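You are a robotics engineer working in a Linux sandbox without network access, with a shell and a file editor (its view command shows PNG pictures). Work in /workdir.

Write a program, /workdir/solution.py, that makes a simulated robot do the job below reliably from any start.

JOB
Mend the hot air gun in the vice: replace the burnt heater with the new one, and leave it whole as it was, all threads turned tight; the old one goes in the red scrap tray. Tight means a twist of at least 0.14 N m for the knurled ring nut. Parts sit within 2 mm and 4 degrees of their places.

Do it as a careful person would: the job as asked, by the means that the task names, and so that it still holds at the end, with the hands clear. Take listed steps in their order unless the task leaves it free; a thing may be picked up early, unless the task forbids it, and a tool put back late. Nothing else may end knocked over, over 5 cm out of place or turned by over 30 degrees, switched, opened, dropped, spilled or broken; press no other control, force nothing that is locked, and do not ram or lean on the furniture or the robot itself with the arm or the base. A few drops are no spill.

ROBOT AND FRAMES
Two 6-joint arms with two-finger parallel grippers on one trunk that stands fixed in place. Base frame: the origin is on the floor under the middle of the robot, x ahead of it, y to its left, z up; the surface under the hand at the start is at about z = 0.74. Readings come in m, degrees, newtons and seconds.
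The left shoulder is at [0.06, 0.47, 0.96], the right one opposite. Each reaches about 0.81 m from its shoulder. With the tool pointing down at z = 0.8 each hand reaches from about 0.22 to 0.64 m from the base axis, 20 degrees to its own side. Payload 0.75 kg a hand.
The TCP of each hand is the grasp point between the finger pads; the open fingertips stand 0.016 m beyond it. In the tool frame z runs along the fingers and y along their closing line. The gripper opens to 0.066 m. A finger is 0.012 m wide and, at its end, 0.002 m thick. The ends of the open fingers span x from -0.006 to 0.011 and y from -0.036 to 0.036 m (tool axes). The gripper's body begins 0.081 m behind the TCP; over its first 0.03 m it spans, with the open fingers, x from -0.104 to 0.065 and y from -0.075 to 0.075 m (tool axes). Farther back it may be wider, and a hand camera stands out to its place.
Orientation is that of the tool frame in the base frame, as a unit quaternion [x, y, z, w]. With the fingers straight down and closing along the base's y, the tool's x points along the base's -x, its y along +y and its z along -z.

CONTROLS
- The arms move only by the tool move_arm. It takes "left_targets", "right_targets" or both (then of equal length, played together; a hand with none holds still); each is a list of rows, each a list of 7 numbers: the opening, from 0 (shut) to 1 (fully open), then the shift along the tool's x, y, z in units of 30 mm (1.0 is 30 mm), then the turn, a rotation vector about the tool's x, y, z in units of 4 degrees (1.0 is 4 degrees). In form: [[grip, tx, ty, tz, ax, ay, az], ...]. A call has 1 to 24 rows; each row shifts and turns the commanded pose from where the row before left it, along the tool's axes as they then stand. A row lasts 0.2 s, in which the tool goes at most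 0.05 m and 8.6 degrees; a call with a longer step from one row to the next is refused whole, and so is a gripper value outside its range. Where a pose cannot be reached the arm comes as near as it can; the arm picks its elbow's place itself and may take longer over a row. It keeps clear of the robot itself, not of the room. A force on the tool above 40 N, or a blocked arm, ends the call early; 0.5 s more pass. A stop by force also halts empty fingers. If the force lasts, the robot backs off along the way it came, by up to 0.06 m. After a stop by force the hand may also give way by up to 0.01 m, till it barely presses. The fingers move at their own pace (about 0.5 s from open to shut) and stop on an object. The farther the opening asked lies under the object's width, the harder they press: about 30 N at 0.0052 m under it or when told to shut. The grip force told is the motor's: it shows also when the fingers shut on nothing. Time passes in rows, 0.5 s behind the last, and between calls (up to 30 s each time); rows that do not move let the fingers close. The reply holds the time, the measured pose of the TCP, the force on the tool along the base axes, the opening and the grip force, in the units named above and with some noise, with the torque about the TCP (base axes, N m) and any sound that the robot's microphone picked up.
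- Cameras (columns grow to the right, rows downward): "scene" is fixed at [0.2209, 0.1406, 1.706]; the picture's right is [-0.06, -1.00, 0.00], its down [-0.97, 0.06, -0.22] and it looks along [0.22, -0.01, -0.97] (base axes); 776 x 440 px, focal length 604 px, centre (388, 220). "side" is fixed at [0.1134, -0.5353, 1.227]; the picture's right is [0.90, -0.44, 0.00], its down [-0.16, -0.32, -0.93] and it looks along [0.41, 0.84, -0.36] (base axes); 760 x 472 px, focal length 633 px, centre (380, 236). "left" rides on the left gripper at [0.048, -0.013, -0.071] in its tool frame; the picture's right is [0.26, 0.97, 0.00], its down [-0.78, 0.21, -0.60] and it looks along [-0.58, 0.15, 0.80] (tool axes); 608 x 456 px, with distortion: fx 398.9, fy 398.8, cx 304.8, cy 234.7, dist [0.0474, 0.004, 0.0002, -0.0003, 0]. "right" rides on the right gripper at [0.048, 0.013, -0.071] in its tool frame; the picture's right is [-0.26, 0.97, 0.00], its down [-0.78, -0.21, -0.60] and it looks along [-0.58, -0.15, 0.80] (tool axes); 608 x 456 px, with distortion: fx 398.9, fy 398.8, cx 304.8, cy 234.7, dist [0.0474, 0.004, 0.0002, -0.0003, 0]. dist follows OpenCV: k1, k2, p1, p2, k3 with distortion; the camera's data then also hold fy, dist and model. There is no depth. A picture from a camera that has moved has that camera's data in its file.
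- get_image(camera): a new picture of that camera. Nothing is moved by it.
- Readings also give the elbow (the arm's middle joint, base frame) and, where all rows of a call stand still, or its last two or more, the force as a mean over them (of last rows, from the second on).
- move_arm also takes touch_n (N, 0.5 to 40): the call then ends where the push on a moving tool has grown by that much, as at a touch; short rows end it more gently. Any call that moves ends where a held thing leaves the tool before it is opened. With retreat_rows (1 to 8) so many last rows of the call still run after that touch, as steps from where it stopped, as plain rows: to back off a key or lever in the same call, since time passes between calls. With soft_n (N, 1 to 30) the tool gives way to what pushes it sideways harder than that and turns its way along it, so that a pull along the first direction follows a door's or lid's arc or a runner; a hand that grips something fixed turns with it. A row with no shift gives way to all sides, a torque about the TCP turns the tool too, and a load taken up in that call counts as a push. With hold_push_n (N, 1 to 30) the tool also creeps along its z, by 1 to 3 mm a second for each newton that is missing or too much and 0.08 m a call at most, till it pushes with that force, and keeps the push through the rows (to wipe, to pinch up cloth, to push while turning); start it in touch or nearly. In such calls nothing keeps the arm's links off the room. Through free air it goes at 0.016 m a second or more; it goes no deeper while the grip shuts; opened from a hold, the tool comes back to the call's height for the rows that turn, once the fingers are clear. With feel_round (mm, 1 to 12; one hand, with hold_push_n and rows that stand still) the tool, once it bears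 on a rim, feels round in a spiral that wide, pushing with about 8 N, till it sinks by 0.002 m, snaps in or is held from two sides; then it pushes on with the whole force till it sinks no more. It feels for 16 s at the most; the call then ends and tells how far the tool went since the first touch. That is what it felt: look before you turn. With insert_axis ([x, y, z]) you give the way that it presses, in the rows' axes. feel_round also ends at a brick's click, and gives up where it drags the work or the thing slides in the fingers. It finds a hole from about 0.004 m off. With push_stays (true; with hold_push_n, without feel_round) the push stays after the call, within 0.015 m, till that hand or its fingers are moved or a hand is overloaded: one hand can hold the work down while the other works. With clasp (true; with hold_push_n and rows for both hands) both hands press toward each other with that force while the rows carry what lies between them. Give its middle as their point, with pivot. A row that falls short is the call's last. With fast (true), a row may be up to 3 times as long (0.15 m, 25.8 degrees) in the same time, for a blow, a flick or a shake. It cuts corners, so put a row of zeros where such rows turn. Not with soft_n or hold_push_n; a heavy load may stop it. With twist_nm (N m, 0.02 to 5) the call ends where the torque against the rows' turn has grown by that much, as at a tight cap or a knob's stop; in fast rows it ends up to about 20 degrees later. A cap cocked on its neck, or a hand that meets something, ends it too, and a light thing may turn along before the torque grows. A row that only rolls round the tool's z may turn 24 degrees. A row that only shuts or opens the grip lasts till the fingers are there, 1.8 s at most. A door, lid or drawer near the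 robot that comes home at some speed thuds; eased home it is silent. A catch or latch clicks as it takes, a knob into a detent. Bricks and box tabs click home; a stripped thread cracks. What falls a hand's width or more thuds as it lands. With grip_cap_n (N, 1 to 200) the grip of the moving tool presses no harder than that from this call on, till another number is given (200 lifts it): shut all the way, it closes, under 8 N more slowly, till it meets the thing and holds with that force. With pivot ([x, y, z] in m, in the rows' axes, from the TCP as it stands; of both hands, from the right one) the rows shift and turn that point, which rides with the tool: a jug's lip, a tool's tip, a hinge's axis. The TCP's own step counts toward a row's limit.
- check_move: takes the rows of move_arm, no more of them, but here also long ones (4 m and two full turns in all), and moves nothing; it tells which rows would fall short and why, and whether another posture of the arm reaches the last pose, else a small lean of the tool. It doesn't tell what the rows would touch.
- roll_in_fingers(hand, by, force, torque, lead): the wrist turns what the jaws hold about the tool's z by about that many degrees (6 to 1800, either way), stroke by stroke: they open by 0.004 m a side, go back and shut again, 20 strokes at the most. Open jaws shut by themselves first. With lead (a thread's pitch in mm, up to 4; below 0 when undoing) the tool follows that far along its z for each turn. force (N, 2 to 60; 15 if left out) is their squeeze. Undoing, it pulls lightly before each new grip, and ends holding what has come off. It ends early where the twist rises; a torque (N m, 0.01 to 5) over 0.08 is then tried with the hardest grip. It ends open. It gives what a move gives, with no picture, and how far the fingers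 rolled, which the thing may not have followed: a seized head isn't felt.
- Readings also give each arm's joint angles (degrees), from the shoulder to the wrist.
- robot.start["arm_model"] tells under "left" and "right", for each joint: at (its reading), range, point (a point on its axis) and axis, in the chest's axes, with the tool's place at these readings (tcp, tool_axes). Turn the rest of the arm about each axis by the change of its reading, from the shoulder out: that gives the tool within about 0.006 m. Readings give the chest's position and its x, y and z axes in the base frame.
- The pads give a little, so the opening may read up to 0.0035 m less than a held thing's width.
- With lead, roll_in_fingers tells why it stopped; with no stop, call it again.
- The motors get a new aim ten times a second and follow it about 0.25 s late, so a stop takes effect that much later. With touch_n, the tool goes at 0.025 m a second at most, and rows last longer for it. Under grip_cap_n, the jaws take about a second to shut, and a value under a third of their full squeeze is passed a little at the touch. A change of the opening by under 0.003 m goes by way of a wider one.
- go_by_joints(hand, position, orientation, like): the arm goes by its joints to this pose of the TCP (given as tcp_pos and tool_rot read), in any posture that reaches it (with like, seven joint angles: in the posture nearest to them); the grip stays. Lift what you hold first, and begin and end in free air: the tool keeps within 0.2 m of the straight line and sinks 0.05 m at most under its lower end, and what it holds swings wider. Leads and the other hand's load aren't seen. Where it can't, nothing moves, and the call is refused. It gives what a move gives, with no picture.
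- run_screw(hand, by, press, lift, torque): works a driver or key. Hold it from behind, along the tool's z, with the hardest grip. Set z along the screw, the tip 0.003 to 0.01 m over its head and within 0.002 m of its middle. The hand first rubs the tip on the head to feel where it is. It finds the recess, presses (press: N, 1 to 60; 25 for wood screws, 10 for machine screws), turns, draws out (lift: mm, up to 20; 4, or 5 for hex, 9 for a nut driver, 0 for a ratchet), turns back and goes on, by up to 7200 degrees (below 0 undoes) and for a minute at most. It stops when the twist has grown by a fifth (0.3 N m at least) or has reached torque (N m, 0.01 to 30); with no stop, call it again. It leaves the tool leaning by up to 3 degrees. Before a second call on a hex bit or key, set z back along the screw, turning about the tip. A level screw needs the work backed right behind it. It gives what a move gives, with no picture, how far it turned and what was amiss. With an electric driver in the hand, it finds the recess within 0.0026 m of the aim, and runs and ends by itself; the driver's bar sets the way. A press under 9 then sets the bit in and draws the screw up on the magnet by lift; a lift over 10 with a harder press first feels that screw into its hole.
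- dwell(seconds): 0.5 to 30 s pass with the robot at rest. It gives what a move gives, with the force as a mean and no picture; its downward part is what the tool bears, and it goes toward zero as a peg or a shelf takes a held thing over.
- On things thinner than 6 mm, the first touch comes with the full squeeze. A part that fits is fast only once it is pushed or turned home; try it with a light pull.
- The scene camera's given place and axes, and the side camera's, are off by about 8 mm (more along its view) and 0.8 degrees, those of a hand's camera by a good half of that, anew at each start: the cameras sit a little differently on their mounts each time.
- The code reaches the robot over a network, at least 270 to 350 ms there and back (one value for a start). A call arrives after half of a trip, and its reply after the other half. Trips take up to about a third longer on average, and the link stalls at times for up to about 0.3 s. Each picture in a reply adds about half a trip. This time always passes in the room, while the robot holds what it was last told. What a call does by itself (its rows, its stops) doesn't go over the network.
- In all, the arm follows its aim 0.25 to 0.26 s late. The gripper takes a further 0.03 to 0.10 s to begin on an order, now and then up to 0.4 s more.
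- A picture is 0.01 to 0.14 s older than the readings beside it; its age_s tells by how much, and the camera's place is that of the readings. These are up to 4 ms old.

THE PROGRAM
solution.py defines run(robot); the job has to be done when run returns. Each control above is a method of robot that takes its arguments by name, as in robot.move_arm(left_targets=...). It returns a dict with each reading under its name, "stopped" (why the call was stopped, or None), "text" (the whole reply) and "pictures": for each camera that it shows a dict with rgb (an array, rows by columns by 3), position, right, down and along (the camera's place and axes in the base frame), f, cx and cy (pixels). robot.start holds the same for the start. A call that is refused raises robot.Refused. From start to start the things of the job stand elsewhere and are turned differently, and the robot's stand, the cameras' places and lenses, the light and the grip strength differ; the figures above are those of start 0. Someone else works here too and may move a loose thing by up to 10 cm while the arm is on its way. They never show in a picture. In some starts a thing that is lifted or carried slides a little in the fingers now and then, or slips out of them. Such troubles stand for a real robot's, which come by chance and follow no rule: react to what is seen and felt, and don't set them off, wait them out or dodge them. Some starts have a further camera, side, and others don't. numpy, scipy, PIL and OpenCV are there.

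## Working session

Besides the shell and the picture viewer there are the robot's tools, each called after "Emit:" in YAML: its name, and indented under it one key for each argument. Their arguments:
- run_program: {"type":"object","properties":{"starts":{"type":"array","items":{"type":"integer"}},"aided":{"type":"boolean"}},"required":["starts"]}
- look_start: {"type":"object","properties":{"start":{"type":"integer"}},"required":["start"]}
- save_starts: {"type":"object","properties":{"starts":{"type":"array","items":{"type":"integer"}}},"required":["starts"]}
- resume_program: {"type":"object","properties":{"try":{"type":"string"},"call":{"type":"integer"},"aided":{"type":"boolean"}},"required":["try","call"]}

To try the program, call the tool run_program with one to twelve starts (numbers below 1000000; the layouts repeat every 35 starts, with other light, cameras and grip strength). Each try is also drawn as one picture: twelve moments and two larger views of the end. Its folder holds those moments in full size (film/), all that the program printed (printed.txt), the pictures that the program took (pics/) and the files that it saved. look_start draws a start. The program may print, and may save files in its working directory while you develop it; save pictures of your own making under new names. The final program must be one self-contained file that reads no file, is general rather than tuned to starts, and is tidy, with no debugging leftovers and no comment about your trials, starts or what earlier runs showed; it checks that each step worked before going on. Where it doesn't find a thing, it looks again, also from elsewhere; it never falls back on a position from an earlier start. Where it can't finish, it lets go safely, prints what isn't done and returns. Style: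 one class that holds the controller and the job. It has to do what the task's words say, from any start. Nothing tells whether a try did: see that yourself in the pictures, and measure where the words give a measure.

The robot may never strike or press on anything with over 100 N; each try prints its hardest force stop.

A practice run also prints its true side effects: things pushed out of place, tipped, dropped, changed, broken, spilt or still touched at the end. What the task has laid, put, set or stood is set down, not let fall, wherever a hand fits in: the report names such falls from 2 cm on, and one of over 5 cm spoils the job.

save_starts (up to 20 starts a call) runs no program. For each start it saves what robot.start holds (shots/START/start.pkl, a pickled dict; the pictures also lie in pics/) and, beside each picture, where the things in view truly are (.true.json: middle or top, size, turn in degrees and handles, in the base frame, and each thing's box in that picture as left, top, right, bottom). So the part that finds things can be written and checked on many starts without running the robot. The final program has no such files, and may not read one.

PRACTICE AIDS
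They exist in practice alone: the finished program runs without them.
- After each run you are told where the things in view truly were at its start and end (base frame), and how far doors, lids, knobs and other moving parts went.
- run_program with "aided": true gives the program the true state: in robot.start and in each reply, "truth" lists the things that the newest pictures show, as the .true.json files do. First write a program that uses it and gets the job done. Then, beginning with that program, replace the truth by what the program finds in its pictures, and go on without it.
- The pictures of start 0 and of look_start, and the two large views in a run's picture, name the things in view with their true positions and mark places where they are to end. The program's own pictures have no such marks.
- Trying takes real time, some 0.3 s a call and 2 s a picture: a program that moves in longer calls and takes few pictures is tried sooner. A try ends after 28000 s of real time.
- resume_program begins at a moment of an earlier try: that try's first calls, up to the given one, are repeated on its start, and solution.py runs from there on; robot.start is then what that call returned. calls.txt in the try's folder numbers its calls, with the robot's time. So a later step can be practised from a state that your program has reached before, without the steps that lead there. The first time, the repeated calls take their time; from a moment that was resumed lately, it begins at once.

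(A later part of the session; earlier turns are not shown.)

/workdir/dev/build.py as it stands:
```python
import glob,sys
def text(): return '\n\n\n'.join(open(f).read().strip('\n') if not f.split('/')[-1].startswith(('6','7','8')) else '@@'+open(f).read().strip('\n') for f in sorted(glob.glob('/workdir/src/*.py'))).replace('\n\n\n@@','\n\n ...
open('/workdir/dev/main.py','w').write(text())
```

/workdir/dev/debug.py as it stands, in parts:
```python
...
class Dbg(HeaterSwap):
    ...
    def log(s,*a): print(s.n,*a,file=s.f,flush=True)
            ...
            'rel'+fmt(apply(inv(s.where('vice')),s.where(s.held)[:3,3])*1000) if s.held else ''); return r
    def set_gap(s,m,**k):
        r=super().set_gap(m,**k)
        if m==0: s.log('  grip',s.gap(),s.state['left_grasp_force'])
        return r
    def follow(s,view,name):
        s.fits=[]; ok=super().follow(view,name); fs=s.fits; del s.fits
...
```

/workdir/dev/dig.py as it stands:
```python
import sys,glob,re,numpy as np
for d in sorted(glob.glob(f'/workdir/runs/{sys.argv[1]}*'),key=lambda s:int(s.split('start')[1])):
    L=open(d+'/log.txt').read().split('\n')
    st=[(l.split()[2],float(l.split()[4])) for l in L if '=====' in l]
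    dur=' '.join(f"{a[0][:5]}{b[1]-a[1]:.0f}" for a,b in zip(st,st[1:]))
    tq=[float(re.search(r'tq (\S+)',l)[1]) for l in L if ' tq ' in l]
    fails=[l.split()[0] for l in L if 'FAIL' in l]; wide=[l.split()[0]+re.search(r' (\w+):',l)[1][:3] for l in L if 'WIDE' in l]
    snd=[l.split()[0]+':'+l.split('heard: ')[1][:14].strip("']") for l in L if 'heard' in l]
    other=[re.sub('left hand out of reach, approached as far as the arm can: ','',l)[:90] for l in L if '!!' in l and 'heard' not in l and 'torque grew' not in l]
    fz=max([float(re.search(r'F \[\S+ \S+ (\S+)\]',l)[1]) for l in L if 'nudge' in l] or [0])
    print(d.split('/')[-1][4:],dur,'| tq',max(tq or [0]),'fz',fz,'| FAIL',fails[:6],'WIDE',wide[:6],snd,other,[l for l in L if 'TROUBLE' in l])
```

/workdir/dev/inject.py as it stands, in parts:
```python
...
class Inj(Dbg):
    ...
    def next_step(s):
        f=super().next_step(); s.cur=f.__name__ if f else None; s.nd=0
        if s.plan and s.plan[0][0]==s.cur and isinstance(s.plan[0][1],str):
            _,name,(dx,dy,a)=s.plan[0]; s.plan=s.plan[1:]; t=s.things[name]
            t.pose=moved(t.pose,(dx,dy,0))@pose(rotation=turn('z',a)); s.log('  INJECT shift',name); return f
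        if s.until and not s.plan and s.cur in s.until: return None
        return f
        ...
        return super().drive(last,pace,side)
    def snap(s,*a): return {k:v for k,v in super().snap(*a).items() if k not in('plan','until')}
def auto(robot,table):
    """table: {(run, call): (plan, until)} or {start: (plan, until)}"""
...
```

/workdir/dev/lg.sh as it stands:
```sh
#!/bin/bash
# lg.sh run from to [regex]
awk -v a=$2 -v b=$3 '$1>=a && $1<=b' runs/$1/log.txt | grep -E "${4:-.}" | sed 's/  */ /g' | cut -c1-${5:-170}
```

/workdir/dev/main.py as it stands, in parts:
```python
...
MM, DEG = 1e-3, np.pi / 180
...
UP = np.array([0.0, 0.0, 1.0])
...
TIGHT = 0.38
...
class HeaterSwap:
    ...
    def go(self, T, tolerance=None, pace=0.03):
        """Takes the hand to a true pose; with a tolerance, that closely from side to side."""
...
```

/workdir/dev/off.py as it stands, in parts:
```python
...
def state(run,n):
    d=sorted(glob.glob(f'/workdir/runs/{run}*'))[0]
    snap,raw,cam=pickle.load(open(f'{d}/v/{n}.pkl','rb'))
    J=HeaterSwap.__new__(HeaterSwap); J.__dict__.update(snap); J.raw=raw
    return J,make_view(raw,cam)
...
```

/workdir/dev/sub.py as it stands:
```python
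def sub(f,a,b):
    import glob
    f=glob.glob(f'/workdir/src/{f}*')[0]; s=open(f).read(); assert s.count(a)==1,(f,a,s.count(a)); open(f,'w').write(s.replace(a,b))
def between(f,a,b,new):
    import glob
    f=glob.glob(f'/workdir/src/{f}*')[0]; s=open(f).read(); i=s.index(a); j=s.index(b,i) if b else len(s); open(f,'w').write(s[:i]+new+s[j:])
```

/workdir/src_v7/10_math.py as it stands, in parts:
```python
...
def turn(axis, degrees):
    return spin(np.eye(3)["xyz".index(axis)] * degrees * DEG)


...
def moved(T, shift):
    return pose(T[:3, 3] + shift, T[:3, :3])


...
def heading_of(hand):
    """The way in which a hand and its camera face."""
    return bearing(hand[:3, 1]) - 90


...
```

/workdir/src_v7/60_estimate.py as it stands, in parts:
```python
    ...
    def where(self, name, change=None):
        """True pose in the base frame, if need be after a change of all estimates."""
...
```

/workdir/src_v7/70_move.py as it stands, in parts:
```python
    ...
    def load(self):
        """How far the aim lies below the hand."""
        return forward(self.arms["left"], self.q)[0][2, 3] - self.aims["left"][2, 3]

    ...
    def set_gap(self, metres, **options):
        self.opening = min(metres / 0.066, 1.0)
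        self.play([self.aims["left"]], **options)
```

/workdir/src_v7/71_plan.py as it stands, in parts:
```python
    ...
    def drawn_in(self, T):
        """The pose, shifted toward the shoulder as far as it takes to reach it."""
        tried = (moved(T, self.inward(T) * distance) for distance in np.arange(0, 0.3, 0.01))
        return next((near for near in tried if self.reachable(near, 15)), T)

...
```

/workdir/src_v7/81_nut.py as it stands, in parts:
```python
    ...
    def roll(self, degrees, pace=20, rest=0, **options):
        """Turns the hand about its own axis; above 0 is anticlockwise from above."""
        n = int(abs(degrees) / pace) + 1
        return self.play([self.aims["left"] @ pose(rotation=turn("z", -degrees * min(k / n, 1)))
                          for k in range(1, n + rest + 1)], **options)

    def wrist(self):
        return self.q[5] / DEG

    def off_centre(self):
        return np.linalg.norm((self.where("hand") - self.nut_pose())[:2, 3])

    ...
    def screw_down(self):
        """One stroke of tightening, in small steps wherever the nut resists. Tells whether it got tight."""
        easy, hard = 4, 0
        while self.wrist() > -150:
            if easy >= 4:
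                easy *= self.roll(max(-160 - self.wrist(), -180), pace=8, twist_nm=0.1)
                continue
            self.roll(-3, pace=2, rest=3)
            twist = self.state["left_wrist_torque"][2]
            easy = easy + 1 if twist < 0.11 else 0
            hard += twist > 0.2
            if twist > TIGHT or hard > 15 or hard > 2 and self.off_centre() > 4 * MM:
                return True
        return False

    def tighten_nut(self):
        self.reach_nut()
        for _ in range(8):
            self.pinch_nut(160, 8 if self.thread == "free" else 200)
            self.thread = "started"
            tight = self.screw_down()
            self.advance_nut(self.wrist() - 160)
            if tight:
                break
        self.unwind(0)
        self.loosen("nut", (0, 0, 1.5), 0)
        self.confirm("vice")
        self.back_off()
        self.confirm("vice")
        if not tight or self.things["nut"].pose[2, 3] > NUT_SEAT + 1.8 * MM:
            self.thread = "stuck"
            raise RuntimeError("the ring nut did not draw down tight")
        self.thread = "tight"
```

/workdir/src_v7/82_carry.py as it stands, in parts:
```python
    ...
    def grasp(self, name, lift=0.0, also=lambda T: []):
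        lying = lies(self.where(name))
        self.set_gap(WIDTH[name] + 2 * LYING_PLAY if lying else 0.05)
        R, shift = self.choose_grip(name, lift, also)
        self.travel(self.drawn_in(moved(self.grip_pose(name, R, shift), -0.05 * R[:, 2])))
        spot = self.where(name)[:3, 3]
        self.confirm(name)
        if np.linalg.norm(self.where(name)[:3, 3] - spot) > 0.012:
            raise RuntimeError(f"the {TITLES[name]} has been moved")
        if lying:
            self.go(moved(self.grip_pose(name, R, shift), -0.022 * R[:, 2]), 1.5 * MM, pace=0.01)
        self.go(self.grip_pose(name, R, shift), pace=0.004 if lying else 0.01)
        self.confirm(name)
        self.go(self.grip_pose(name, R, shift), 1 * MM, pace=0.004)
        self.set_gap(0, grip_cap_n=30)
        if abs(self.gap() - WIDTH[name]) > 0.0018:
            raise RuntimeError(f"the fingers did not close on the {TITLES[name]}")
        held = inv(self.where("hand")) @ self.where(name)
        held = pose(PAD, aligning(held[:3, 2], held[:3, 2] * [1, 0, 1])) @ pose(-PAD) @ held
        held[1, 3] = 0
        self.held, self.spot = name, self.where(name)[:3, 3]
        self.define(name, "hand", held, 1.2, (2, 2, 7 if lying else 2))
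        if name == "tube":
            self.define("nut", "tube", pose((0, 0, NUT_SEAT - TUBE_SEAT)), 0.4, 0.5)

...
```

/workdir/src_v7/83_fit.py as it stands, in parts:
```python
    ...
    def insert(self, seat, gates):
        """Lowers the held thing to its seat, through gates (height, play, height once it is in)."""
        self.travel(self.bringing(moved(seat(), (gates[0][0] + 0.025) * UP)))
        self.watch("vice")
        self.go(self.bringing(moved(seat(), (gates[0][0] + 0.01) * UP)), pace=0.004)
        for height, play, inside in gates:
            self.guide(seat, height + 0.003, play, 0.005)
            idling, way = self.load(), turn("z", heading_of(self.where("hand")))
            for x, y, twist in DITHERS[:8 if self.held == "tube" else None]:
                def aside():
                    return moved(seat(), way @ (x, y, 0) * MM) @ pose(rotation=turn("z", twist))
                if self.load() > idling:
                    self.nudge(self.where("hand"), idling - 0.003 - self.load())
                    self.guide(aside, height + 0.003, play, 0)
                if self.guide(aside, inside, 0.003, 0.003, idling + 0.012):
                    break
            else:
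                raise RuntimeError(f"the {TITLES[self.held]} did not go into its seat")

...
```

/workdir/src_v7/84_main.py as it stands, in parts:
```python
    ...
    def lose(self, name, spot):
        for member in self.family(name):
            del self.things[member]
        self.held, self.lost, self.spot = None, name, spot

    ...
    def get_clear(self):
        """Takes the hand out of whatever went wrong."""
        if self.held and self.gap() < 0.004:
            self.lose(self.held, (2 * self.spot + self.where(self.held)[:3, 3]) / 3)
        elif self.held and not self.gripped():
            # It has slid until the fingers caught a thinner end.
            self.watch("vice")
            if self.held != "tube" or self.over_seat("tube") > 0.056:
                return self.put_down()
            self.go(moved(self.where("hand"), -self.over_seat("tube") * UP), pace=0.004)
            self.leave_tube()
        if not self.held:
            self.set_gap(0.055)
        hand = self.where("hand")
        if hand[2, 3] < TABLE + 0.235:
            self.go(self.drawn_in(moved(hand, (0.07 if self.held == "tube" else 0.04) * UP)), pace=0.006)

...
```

```bash
cd /workdir; for r in 1041 2024 143; do echo == $r; grep -E "roll|grip 0.03|torque grew" runs/037_start$r/log.txt | tail -13 | sed 's/  */ /g; s/left//; s/the torque.*//' | cut -c1-62 | paste - - ; done; for r in 122 157; do echo == $r;  dev/lg.sh 037_start$r 110 185 "nudge|press" 200 | sed -E 's/nudge.*aimz (\S+) F \[\S+ \S+ (\S+)\] rel/\1 /' | tr '\n' ' '; echo; done; dev/lg.sh 037_start1041 36 62 . 140
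```

```text
== 1041
224 roll -139 w-159.8 tq 0.07 off 0.4 z124.6 gap 0.0347	228 grip 0.0343 33.2
229 roll -180 w-19.7 tq 0.06 off 1.8 z125.2 gap 0.034	230 roll -140 w-159.8 tq 0.04 off 1.5 z124.5 gap 0.034
234 grip 0.0343 33.7	235 !! stopped in row 16 ( hand): 
235 roll -180 w44.1 tq -0.18 off 1.2 z123.1 gap 0.0343	236 roll -3 w43.1 tq 0.24 off 1.3 z123.2 gap 0.034
237 roll -3 w40.2 tq 0.27 off 1.3 z123.2 gap 0.034	238 roll -3 w37.5 tq 0.27 off 1.3 z123.2 gap 0.034
239 roll -3 w34.3 tq 0.32 off 1.4 z123.2 gap 0.034	240 roll -3 w31.3 tq 0.25 off 1.2 z123.0 gap 0.034
241 roll -3 w29.8 tq 0.7 off 1.3 z123.0 gap 0.0343	
== 2024
212 roll -180 w-17.7 tq 0.05 off 1.1 z127.4 gap 0.0349	213 roll -142 w-159.9 tq 0.0 off 0.2 z127.1 gap 0.0349
218 grip 0.034 32.8	219 roll -180 w-17.9 tq 0.04 off 0.5 z126.9 gap 0.034
220 roll -142 w-160.0 tq 0.06 off 0.3 z126.5 gap 0.0339	225 grip 0.0343 33.1
226 !! stopped in row 22 ( hand): 	226 roll -180 w-0.9 tq -0.18 off 0.7 z125.3 gap 0.0341
227 roll -3 w-2.5 tq 0.23 off 0.6 z125.3 gap 0.034	228 roll -3 w-5.0 tq 0.24 off 0.6 z125.3 gap 0.034
229 roll -3 w-7.5 tq 0.27 off 0.8 z125.3 gap 0.034	230 roll -3 w-11.2 tq 0.31 off 0.7 z125.2 gap 0.034
231 roll -3 w-12.3 tq 0.75 off 0.8 z125.3 gap 0.0341	
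== 143
212 roll -140 w-160.0 tq 0.01 off 1.0 z126.0 gap 0.0347	216 grip 0.0349 24.0
217 !! stopped in row 19 ( hand): 	217 roll -180 w25.2 tq -0.21 off 0.4 z124.2 gap 0.0349
218 roll -3 w24.3 tq 0.21 off 0.4 z124.2 gap 0.0349	219 roll -3 w21.4 tq 0.22 off 0.3 z124.2 gap 0.0349
220 roll -3 w17.9 tq 0.09 off 0.5 z124.2 gap 0.0344	221 roll -3 w15.0 tq 0.15 off 0.2 z124.2 gap 0.034
222 roll -3 w12.2 tq 0.19 off 0.2 z124.2 gap 0.034	223 roll -3 w9.5 tq 0.25 off 0.1 z124.2 gap 0.034
224 roll -3 w6.6 tq 0.29 off 0.1 z124.3 gap 0.034	225 roll -3 w3.8 tq 0.37 off 0.3 z124.3 gap 0.034
226 roll -3 w1.3 tq 0.43 off 0.2 z124.3 gap 0.034	
== 122
114 -4.3 [1.6 -1.6 113.7] 116 -5.0 [-0.5 0.1 110.7] 118 -1.4 [-1.3 0.8 105.4] 120 -1.6 [-0.4 0.3 106.5] 122 -0.1 [0.0 -0.1 106.1] 125 -1.7 [0.7 -0.3 104.7] 127 -5.1 [1.2 -1.2 104.9] 129 -7.8 [0.7 -1.0 104.3] 131 -10.2 [-0.2 -0.2 103.6] 133 -12.0 [0.0 -0.0 103.7] 135 -12.0 [0.2 -0.2 103.6] 137 -11.9 [0.3 -0.3 103.5] 139 -11.9 [0.2 -0.4 103.7] 141 2.9 [-0.2 -0.8 103.8] 144 -0.1 [-0.6 -0.9 104.3] 146 -2.9 [-0.3 -0.1 103.9] 148 -5.5 [-0.5 -0.0 103.6] 150 -7.2 [-0.2 0.2 102.4] 152 -6.9 [-0.1 0.1 100.3] 156 press [(6, 4.1), (8, 5.1), (11, -2.2)] [-0.4 -0.1 -3.2] True 167 nudge [1.3 -1.5 -0.8] -> [-0.2 -0.1 -1.8] aimz 1.4 F [4.3 -3.3 -0.5]  176 4.2 [-0.3 0.2 173.4] 179 9.9 [-0.6 0.4 165.3] 181 9.7 [1.1 -1.0 164.3] 184 12.3 [-0.7 0.6 156.8] 
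== 157
114 -1.1 [-0.8 0.6 111.1] 116 -1.3 [-0.8 -0.1 109.0] 118 -2.4 [0.9 -1.2 109.8] 120 -1.1 [0.9 0.6 107.4] 122 -0.2 [0.4 -0.4 107.2] 125 -3.1 [1.5 -0.3 106.6] 127 -4.4 [0.7 -0.9 104.8] 129 -6.9 [0.5 -0.8 103.9] 131 -10.2 [0.9 -0.7 104.1] 133 -11.7 [0.3 -0.5 103.7] 135 -11.7 [0.4 -0.4 103.5] 137 -12.5 [0.7 -1.1 103.9] 139 -13.0 [1.1 -0.5 104.1] 141 2.5 [0.5 -0.7 104.2] 143 3.6 [0.1 -0.5 103.7] 146 0.2 [0.1 0.1 104.2] 148 -2.9 [-0.2 -0.4 104.5] 150 -5.6 [-0.2 -0.4 103.9] 152 -8.9 [0.4 -0.8 104.1] 154 -11.2 [-0.1 -0.0 103.5] 156 2.1 [0.5 -0.2 104.6] 158 3.8 [-0.5 0.7 104.0] 161 0.4 [-0.6 1.1 104.8] 163 -2.4 [-0.9 0.9 104.3] 165 -5.3 [0.2 0.4 104.0] 167 -8.4 [0.1 -0.1 104.2] 169 -11.1 [0.1 0.5 104.1] 171 -11.8 [-0.3 0.7 103.7] 173 -8.6 [-2.3 0.8 101.1] 177 press [(8, 3.2), (9, 5.7), (13, 0.8)] [-0.4 0.5 -1.4] False 
36 go [504.3 160.5 867.6] h-195 t0 err [-1.1 0.0 -0.7] 0.3 3s F [-7.3 3.1 -1.5]
37 grip 0.035 22.8
41 see OK 0.74 n774 s1 vice:0.77 tube:0.80 nut:0.62 D[0.4 0.1 -0.1 -2.9 1.2 1.6][-0.1 -0.2 0.0] 
42 go [504.4 160.5 868.8] h-195 t0 err [-0.0 -0.1 -0.5] 0.4 3s F [-4.9 3.6 -0.2]
43 grip 0.034 22.8
46 !! None ['heard: pop']
48 ===== park_tube t 105.7
50 go [503.2 161.4 948.1] h-35 t4 err [0.0 -1.0 3.2] 0.7 3s F [5.1 -2.3 3.5]
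51 fol OK 0.72 n499 s1 vice:0.76 tube:0.67 nut:0.64 D[0.4 0.1 -0.2 -2.9 1.1 1.5] 
52 go [506.0 159.4 898.3] h-35 t4 err [0.3 -0.0 -2.7] 0.3 4s F [-0.3 0.3 -0.8]
53 fol OK 0.72 n756 s2 vice:0.74 tube:0.74 nut:0.62 D[0.4 0.1 -0.1 -2.9 1.0 1.5] 
54 nudge [0.7 0.0 -2.9] -> [0.1 0.7 -3.2] aimz 4.2 F [1.0 -1.4 -1.2] 
55 nudge [0.1 0.7 -3.2] -> [-1.0 0.7 -2.7] aimz 6.0 F [-8.1 6.3 -2.3] 
56 nudge [-1.0 0.7 -2.7] -> [-0.2 -0.1 1.0] aimz 4.2 F [-7.8 5.5 -3.1] 
56 go [506.0 159.5 898.2] h-35 t4 err [-0.2 -0.1 1.0] 0.4 10s F [-7.8 5.5 -3.1]
57 grip 0.0207 33.5
58 go [505.8 159.0 974.4] h-35 t4 err [-1.0 1.1 -1.0] 0.7 6s F [-12.6 8.6 -6.1]
59 fol OK 0.69/0.70 n313 s5 tube:0.75 nut:0.65 D[0.4 0.1 -0.1 -2.9 1.0 1.5] H[-4.0 0.3 -52.9]
60 go [374.8 218.9 973.4] h-39 t3 err [-0.3 0.6 1.7] 0.3 5s F [-3.5 2.5 -1.5]
61 go [374.8 218.9 823.0] h-39 t3 err [-1.3 0.9 0.9] 0.4 3s F [-3.1 0.8 -0.9]
62 fol OK 0.72/0.72 n312 s1 tube:0.74 nut:0.68 D[0.4 0.1 -0.1 -2.9 1.0 1.5] H[-4.0 0.3 -52.9]
```

```bash
cd /workdir; cat > /tmp/e.py <<'EOF'
import sys; sys.path.insert(0,'/workdir/dev')
from sub import *
between('81','        easy, hard = 4, 0','    def tighten_nut','''        easy, hard = 4, 0.0
        while self.wrist() > -150:
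            if easy >= 4:
                easy *= self.roll(max(-160 - self.wrist(), -180), pace=8, twist_nm=0.1)
                continue
            size = 3 if easy else 1.5
            self.roll(-size, pace=2, rest=3)
            twist = self.state["left_wrist_torque"][2]
            easy = easy + 1 if twist < 0.11 else 0
            hard += size * (twist > 0.2)
            if twist > TIGHT or hard > 45 or hard > 8 and self.off_centre() > 4 * MM:
                return True
        return False

''')
sub('83','''            idling, way = self.load(), turn("z", heading_of(self.where("hand")))
''','''            # A slanting hand drifts forward as it pushes, so it aims a little short.
            idling, hand = self.load(), self.where("hand")
            way, short = turn("z", heading_of(hand)), 1.5 * (1 - hand[2, 2] ** 2)
''')
sub('83','way @ (x, y, 0) * MM','way @ (x - short, y, 0) * MM')
sub('82','''> 0.0018:
''','''> 0.0018:
            self.lose(name, spot)
''')
sub('84','''            self.go(self.drawn_in(moved(hand, (0.07 if self.held == "tube" else 0.04) * UP)), pace=0.006)''','''            rise = 0.07 if "tube" in (self.held, self.lost) else 0.04
            self.go(self.drawn_in(moved(hand, rise * UP)), pace=0.006)''')
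s=open('/workdir/dev/inject.py').read()
s=s.replace("    def snap(","""    def set_gap(s,m,**k):
        if m==0 and s.plan and s.plan[0]==(s.cur,'miss'):
            s.plan=s.plan[1:]; s.log('  INJECT miss'); return super().set_gap(0.03)
        return super().set_gap(m,**k)
    def snap(""").replace("isinstance(s.plan[0][1],str):","isinstance(s.plan[0][1],str) and len(s.plan[0])==3:")
open('/workdir/dev/inject.py','w').write(s)
EOF
python3 /tmp/e.py; python3 dev/build.py; awk 'length>120{print FILENAME":"FNR": "length}' src/*.py
cat > solution.py <<'EOF'
import sys; sys.path.insert(0,'/workdir/dev')
from inject import auto
def run(robot): auto(robot,{
 5:([('park_tube','miss'),('scrap_old','miss'),('fit_new','miss'),('refit_tube','miss')],[]),
 })
EOF
```

```text
(no output)
```

Emit:
run_program:
  starts: [5,192,227]
  aided: true

```text
start 5: the program ran to its end; ended at 787 s after 320 calls; force stops 0; side effects: none; picture: runs/038_start5/film.png
truly, at the start (base frame, m): steel heater tube middle [0.505, 0.155, 0.891], turned -90.0 degrees; new heater middle [0.47, 0.02, 0.782], turned -115.0 degrees; knurled ring nut middle [0.505, 0.155, 0.85], turned -90.0 degrees; scrap top [0.515, 0.325, 0.744], turned -87.0 degrees; earpiece middle [0.423, -0.113, 0.754], turned -95.0 degrees; heater stand middle [0.47, 0.02, 0.753], turned -115.0 degrees; main camera middle [0.423, -0.175, 0.755], turned -84.0 degrees; wide camera middle [0.483, -0.113, 0.755], turned -98.0 degrees; red scrap tray middle [0.515, 0.325, 0.754], turned -87.0 degrees; main board middle [0.483, -0.171, 0.754], turned -87.0 degrees; small parts board middle [0.495, -0.175, 0.746], turned -90.0 degrees; copper shield can middle [0.483, -0.233, 0.752], turned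 -94.0 degrees; main board cover middle [0.555, -0.145, 0.752], turned -93.0 degrees; vibration motor middle [0.555, -0.225, 0.754], turned -90.0 degrees
truly, at the end (base frame, m): steel heater tube middle [0.505, 0.155, 0.891], turned -80.0 degrees; new heater middle [0.505, 0.155, 0.871], turned -91.0 degrees; knurled ring nut middle [0.505, 0.155, 0.85], turned 115.0 degrees; burnt heater middle [0.506, 0.327, 0.753], turned -176.0 degrees; scrap top [0.515, 0.325, 0.744], turned -87.0 degrees; front camera middle [0.423, -0.233, 0.754], turned -86.0 degrees; red scrap tray middle [0.515, 0.325, 0.754], turned -87.0 degrees; main camera middle [0.423, -0.175, 0.755], turned -84.0 degrees; copper shield can middle [0.483, -0.233, 0.752], turned -94.0 degrees; empty phone frame middle [0.515, -0.4, 0.754], turned -90.0 degrees; main board middle [0.483, -0.171, 0.754], turned -87.0 degrees; earpiece middle [0.423, -0.113, 0.754], turned -95.0 degrees; small parts board middle [0.495, -0.175, 0.746], turned -90.0 degrees; vibration motor middle [0.555, -0.225, 0.754], turned -90.0 degrees; wide camera middle [0.483, -0.113, 0.755], turned -98.0 degrees
Trouble: the fingers did not close on the heater tube.
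Trouble: the fingers did not close on the burnt heater.
Trouble: the fingers did not close on the new heater.
Trouble: the fingers did not close on the heater tube.
Done.

start 192: the program ran to its end; ended at 678 s after 252 calls; force stops 0; side effects: none; picture: runs/038_start192/film.png
truly, at the start (base frame, m): steel heater tube middle [0.455, 0.105, 0.891], turned -90.0 degrees; new heater middle [0.56, -0.062, 0.782], turned -77.0 degrees; knurled ring nut middle [0.455, 0.105, 0.85], turned -90.0 degrees; scrap top [0.465, 0.275, 0.744], turned -87.0 degrees; earpiece middle [0.373, -0.163, 0.754], turned -95.0 degrees; main camera middle [0.373, -0.225, 0.755], turned -84.0 degrees; wide camera middle [0.433, -0.163, 0.755], turned -98.0 degrees; red scrap tray middle [0.465, 0.275, 0.754], turned -87.0 degrees; main board middle [0.433, -0.221, 0.754], turned -87.0 degrees; front camera middle [0.373, -0.283, 0.754], turned -86.0 degrees; small parts board middle [0.445, -0.225, 0.746], turned -90.0 degrees; main board cover middle [0.505, -0.195, 0.752], turned -93.0 degrees; copper shield can middle [0.433, -0.283, 0.752], turned -94.0 degrees; hot air gun leaflet middle [0.668, 0.216, 0.873], turned -93.0 degrees; heater stand middle [0.56, -0.062, 0.753], turned -77.0 degrees; vibration motor middle [0.505, -0.275, 0.754], turned -90.0 degrees
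truly, at the end (base frame, m): steel heater tube middle [0.455, 0.105, 0.891], turned -87.0 degrees; new heater middle [0.455, 0.105, 0.871], turned -87.0 degrees; knurled ring nut middle [0.455, 0.105, 0.85], turned 100.0 degrees; burnt heater middle [0.46, 0.279, 0.753], turned -177.0 degrees; scrap top [0.465, 0.275, 0.744], turned -87.0 degrees; front camera middle [0.373, -0.283, 0.754], turned -86.0 degrees; main camera middle [0.373, -0.225, 0.755], turned -84.0 degrees; red scrap tray middle [0.465, 0.275, 0.754], turned -87.0 degrees; copper shield can middle [0.433, -0.283, 0.752], turned -94.0 degrees; main board middle [0.433, -0.221, 0.754], turned -87.0 degrees; earpiece middle [0.373, -0.163, 0.754], turned -95.0 degrees; empty phone frame middle [0.465, -0.45, 0.754], turned -90.0 degrees; small parts board middle [0.445, -0.225, 0.746], turned -90.0 degrees; vibration motor middle [0.505, -0.275, 0.754], turned -90.0 degrees; wide camera middle [0.433, -0.163, 0.755], turned -98.0 degrees; main board cover middle [0.505, -0.195, 0.752], turned -93.0 degrees
no entry
Done.

start 227: the program ran to its end; ended at 358 s after 141 calls; force stops 0; side effects: none; picture: runs/038_start227/film.png
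truly, at the start (base frame, m): steel heater tube middle [0.455, 0.105, 0.891], turned -90.0 degrees; new heater middle [0.56, -0.063, 0.782], turned -77.0 degrees; knurled ring nut middle [0.455, 0.105, 0.85], turned -90.0 degrees; scrap top [0.465, 0.275, 0.744], turned -87.0 degrees; earpiece middle [0.373, -0.163, 0.754], turned -95.0 degrees; wide camera middle [0.433, -0.163, 0.755], turned -98.0 degrees; main camera middle [0.373, -0.225, 0.755], turned -84.0 degrees; main board middle [0.433, -0.221, 0.754], turned -87.0 degrees; main board cover middle [0.505, -0.195, 0.752], turned -93.0 degrees; small parts board middle [0.445, -0.225, 0.746], turned -90.0 degrees; heater stand middle [0.56, -0.063, 0.753], turned -77.0 degrees; front camera middle [0.373, -0.283, 0.754], turned -86.0 degrees; copper shield can middle [0.433, -0.283, 0.752], turned -94.0 degrees; red scrap tray middle [0.465, 0.275, 0.754], turned -87.0 degrees; hot air gun leaflet middle [0.668, 0.216, 0.873], turned -93.0 degrees
truly, at the end (base frame, m): steel heater tube middle [0.345, 0.205, 0.783], turned -89.0 degrees; new heater middle [0.56, -0.063, 0.782], turned -77.0 degrees; knurled ring nut middle [0.345, 0.205, 0.747], turned 97.0 degrees; burnt heater middle [0.34, 0.315, 0.749], turned -157.0 degrees; scrap top [0.465, 0.275, 0.744], turned -87.0 degrees; front camera middle [0.373, -0.283, 0.754], turned -86.0 degrees; main camera middle [0.373, -0.225, 0.755], turned -84.0 degrees; red scrap tray middle [0.465, 0.275, 0.754], turned -87.0 degrees; copper shield can middle [0.433, -0.283, 0.752], turned -94.0 degrees; main board middle [0.433, -0.221, 0.754], turned -87.0 degrees; earpiece middle [0.373, -0.163, 0.754], turned -95.0 degrees; empty phone frame middle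 [0.465, -0.45, 0.754], turned -90.0 degrees; small parts board middle [0.445, -0.225, 0.746], turned -90.0 degrees; vibration motor middle [0.505, -0.275, 0.754], turned -90.0 degrees; wide camera middle [0.433, -0.163, 0.755], turned -98.0 degrees; main board cover middle [0.505, -0.195, 0.752], turned -93.0 degrees
no entry
Trouble: the scrap tray is not where it was.
Trouble: the scrap tray is not where it was.
Trouble: the scrap tray was not found.
Trouble: the scrap tray was not found.
Not done: the burnt heater is not in the scrap tray, the new heater is not fitted, the ring nut is not tight.
```

```bash
cd /workdir; python3 dev/dig.py 038 | cut -c1-600; for r in 5 192 227; do grep -E "roll -[0-3] " runs/038_start$r/log.txt | awk '{printf "%s:%s ",$4,$6}'; echo; done;  for r in 192 227; do dev/lg.sh 038_start$r 105 165 "rel|press" 200 | sed -E 's/nudge.*aimz (\S+) F \[\S+ \S+ (\S+)\] rel/\1 /' | tr '\n' ' ' | cut -c1-900; echo; done
```

```text
start5 surve33 undo_80 park_16 find_10 park_53 scrap32 find_10 scrap57 fit_n32 find_10 fit_n83 refit22 find_11 refit218 tight114 | tq 0.53 fz 11.8 | FAIL [] WIDE ['72tub', '76tub', '247tub', '251tub'] ['108:pop', '174:snap'] [] ['55 TROUBLE park_tube the fingers did not close on the heater tube ', '92 TROUBLE scrap_old the fingers did not close on the burnt heater ', '131 TROUBLE fit_new the fingers did not close on the new heater ', '186 TROUBLE refit_tube the fingers did not close on the heater tube ']
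start192 surve34 undo_85 park_42 scrap64 fit_n108 refit194 tight145 | tq 0.44 fz 8.8 | FAIL ['105'] WIDE ['126new', '182tub'] ['77:pop', '127:snap'] [] []
start227 surve39 undo_78 park_37 scrap35 scrap15 scrap61 scrap65 | tq 0 fz 2.1 | FAIL ['78', '84', '87', '89', '95', '97'] WIDE ['135old'] ['75:pop'] ["1   !! None ['head pan, tilt: [0.8, 52.5]']", "2   !! None ['head pan, tilt: [0.8, 52.5]']", "4   !! None ['head pan, tilt: [0.8, 52.5]']", "6   !! None ['head pan, tilt: [0.8, 52.5]']", "7   !! None ['head pan, tilt: [0.8, 52.5]']", "9   !! None ['head pan, tilt: [0.8, 52.5]']", "11   !! None ['head pan, tilt: [0.8, 52.5]']", "13   !! None ['head pan, tilt: [0.8, 52.5]']", "15   !! None ['head pan, tilt: [0.8, 52.5]']", "17   !! None ['head pa
w59.9:0.09 w57.6:0.26 w56.3:0.23 w54.5:0.29 w53.4:0.27 w52.0:0.32 w50.1:0.31 w49.0:0.3 w47.2:0.31 w46.7:0.53 
w67.8:0.08 w65.2:0.21 w63.7:0.15 w62.1:0.2 w60.1:0.09 w57.5:0.17 w56.2:0.19 w54.8:0.27 w53.1:0.29 w51.7:0.27 w50.0:0.19 w48.7:0.25 w47.2:0.26 w45.8:0.26 w44.4:0.31 w42.9:0.28 w41.5:0.31 w40.0:0.38 w38.7:0.35 w37.5:0.44 

108 -3.3 [2.0 -1.9 114.1] 110 -5.0 [1.1 0.1 111.2] 112 -5.1 [-0.3 -0.3 109.1] 115 -5.8 [0.9 0.8 106.1] 117 -6.9 [-0.1 0.2 104.2] 119 -10.2 [0.2 0.3 104.0] 121 -13.2 [-0.1 0.3 103.8] 123 -15.7 [-0.5 0.6 103.3] 125 -12.9 [-1.3 1.2 99.1] 128 press [(11, 3.5), (8, -0.6)] [0.2 -0.5 -1.8] True 148 2.7 [-0.1 0.3 172.8] 151 3.2 [1.0 -0.7 169.7] 153 5.3 [-0.0 0.3 164.6] 156 4.4 [0.5 -1.0 160.6] 158 6.4 [-1.0 0.5 153.6] 160 1.7 [1.1 -1.2 153.5] 162 2.8 [-0.4 0.3 147.4] 164 -1.4 [0.5 -0.4 146.7] 
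```

```bash
cd /workdir; ls runs | tail -8; ls runs/038_start227; cat dev/lg.sh; dev/lg.sh 038_start227 0 100 "search|FAIL|TROUB" 220 | head -60
```

```text
037_start122
037_start143
037_start157
037_start202
037_start2024
038_start192
038_start227
038_start5
calls.txt
ck_0.pkl
ck_108.pkl
ck_132.pkl
ck_16.pkl
ck_50.pkl
ck_65.pkl
ck_79.pkl
ck_85.pkl
film
film.png
log.txt
moves.pkl
pics
printed.txt
solution.py
v
#!/bin/bash
# lg.sh run from to [regex]
awk -v a=$2 -v b=$3 '$1>=a && $1<=b' runs/$1/log.txt | grep -E "${4:-.}" | sed 's/  */ /g' | cut -c1-${5:-170}
3 search vice True [453.1 110.0 740.0] 
3 search stand True [239.0 -53.7 740.0] 
3 search tray False 
5 search tray True [277.6 -170.5 740.0] tray[-187.4 -445.5 0.0]y-4 t0.0/0
78 fol FAIL 0.50/0.52 n165 s34 tray:0.58 D[-0.6 0.1 -0.2 1.8 -3.2 -3.3] 
78 TROUBLE scrap_old the scrap tray is not where it was 
84 fol FAIL 0.46/0.45 n142 s46 tray:0.57 D[-0.8 0.5 0.0 1.0 -1.4 -2.7] 
84 TROUBLE scrap_old the scrap tray is not where it was 
87 fol FAIL 0.41/0.42 n31 s1 tray:0.46 D[-0.8 0.5 0.0 1.0 -1.4 -2.7] 
89 fol FAIL 0.00 n0 s0 D[-0.8 0.5 0.0 1.0 -1.4 -2.7] 
89 search tray False 
92 search tray True [285.9 -176.0 740.0] tray[-179.1 -451.0 0.0]y-6 t0.0/0
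95 fol FAIL 0.44/0.42 n32 s1 tray:0.49 D[-0.8 0.5 0.0 1.0 -1.3 -2.7] 
97 fol FAIL 0.00 n0 s0 D[-0.8 0.5 0.0 1.0 -1.3 -2.7] 
97 search tray False 
100 search tray True [286.4 -175.6 740.0] tray[-178.6 -450.6 -0.0]y-6 t0.0/0
```

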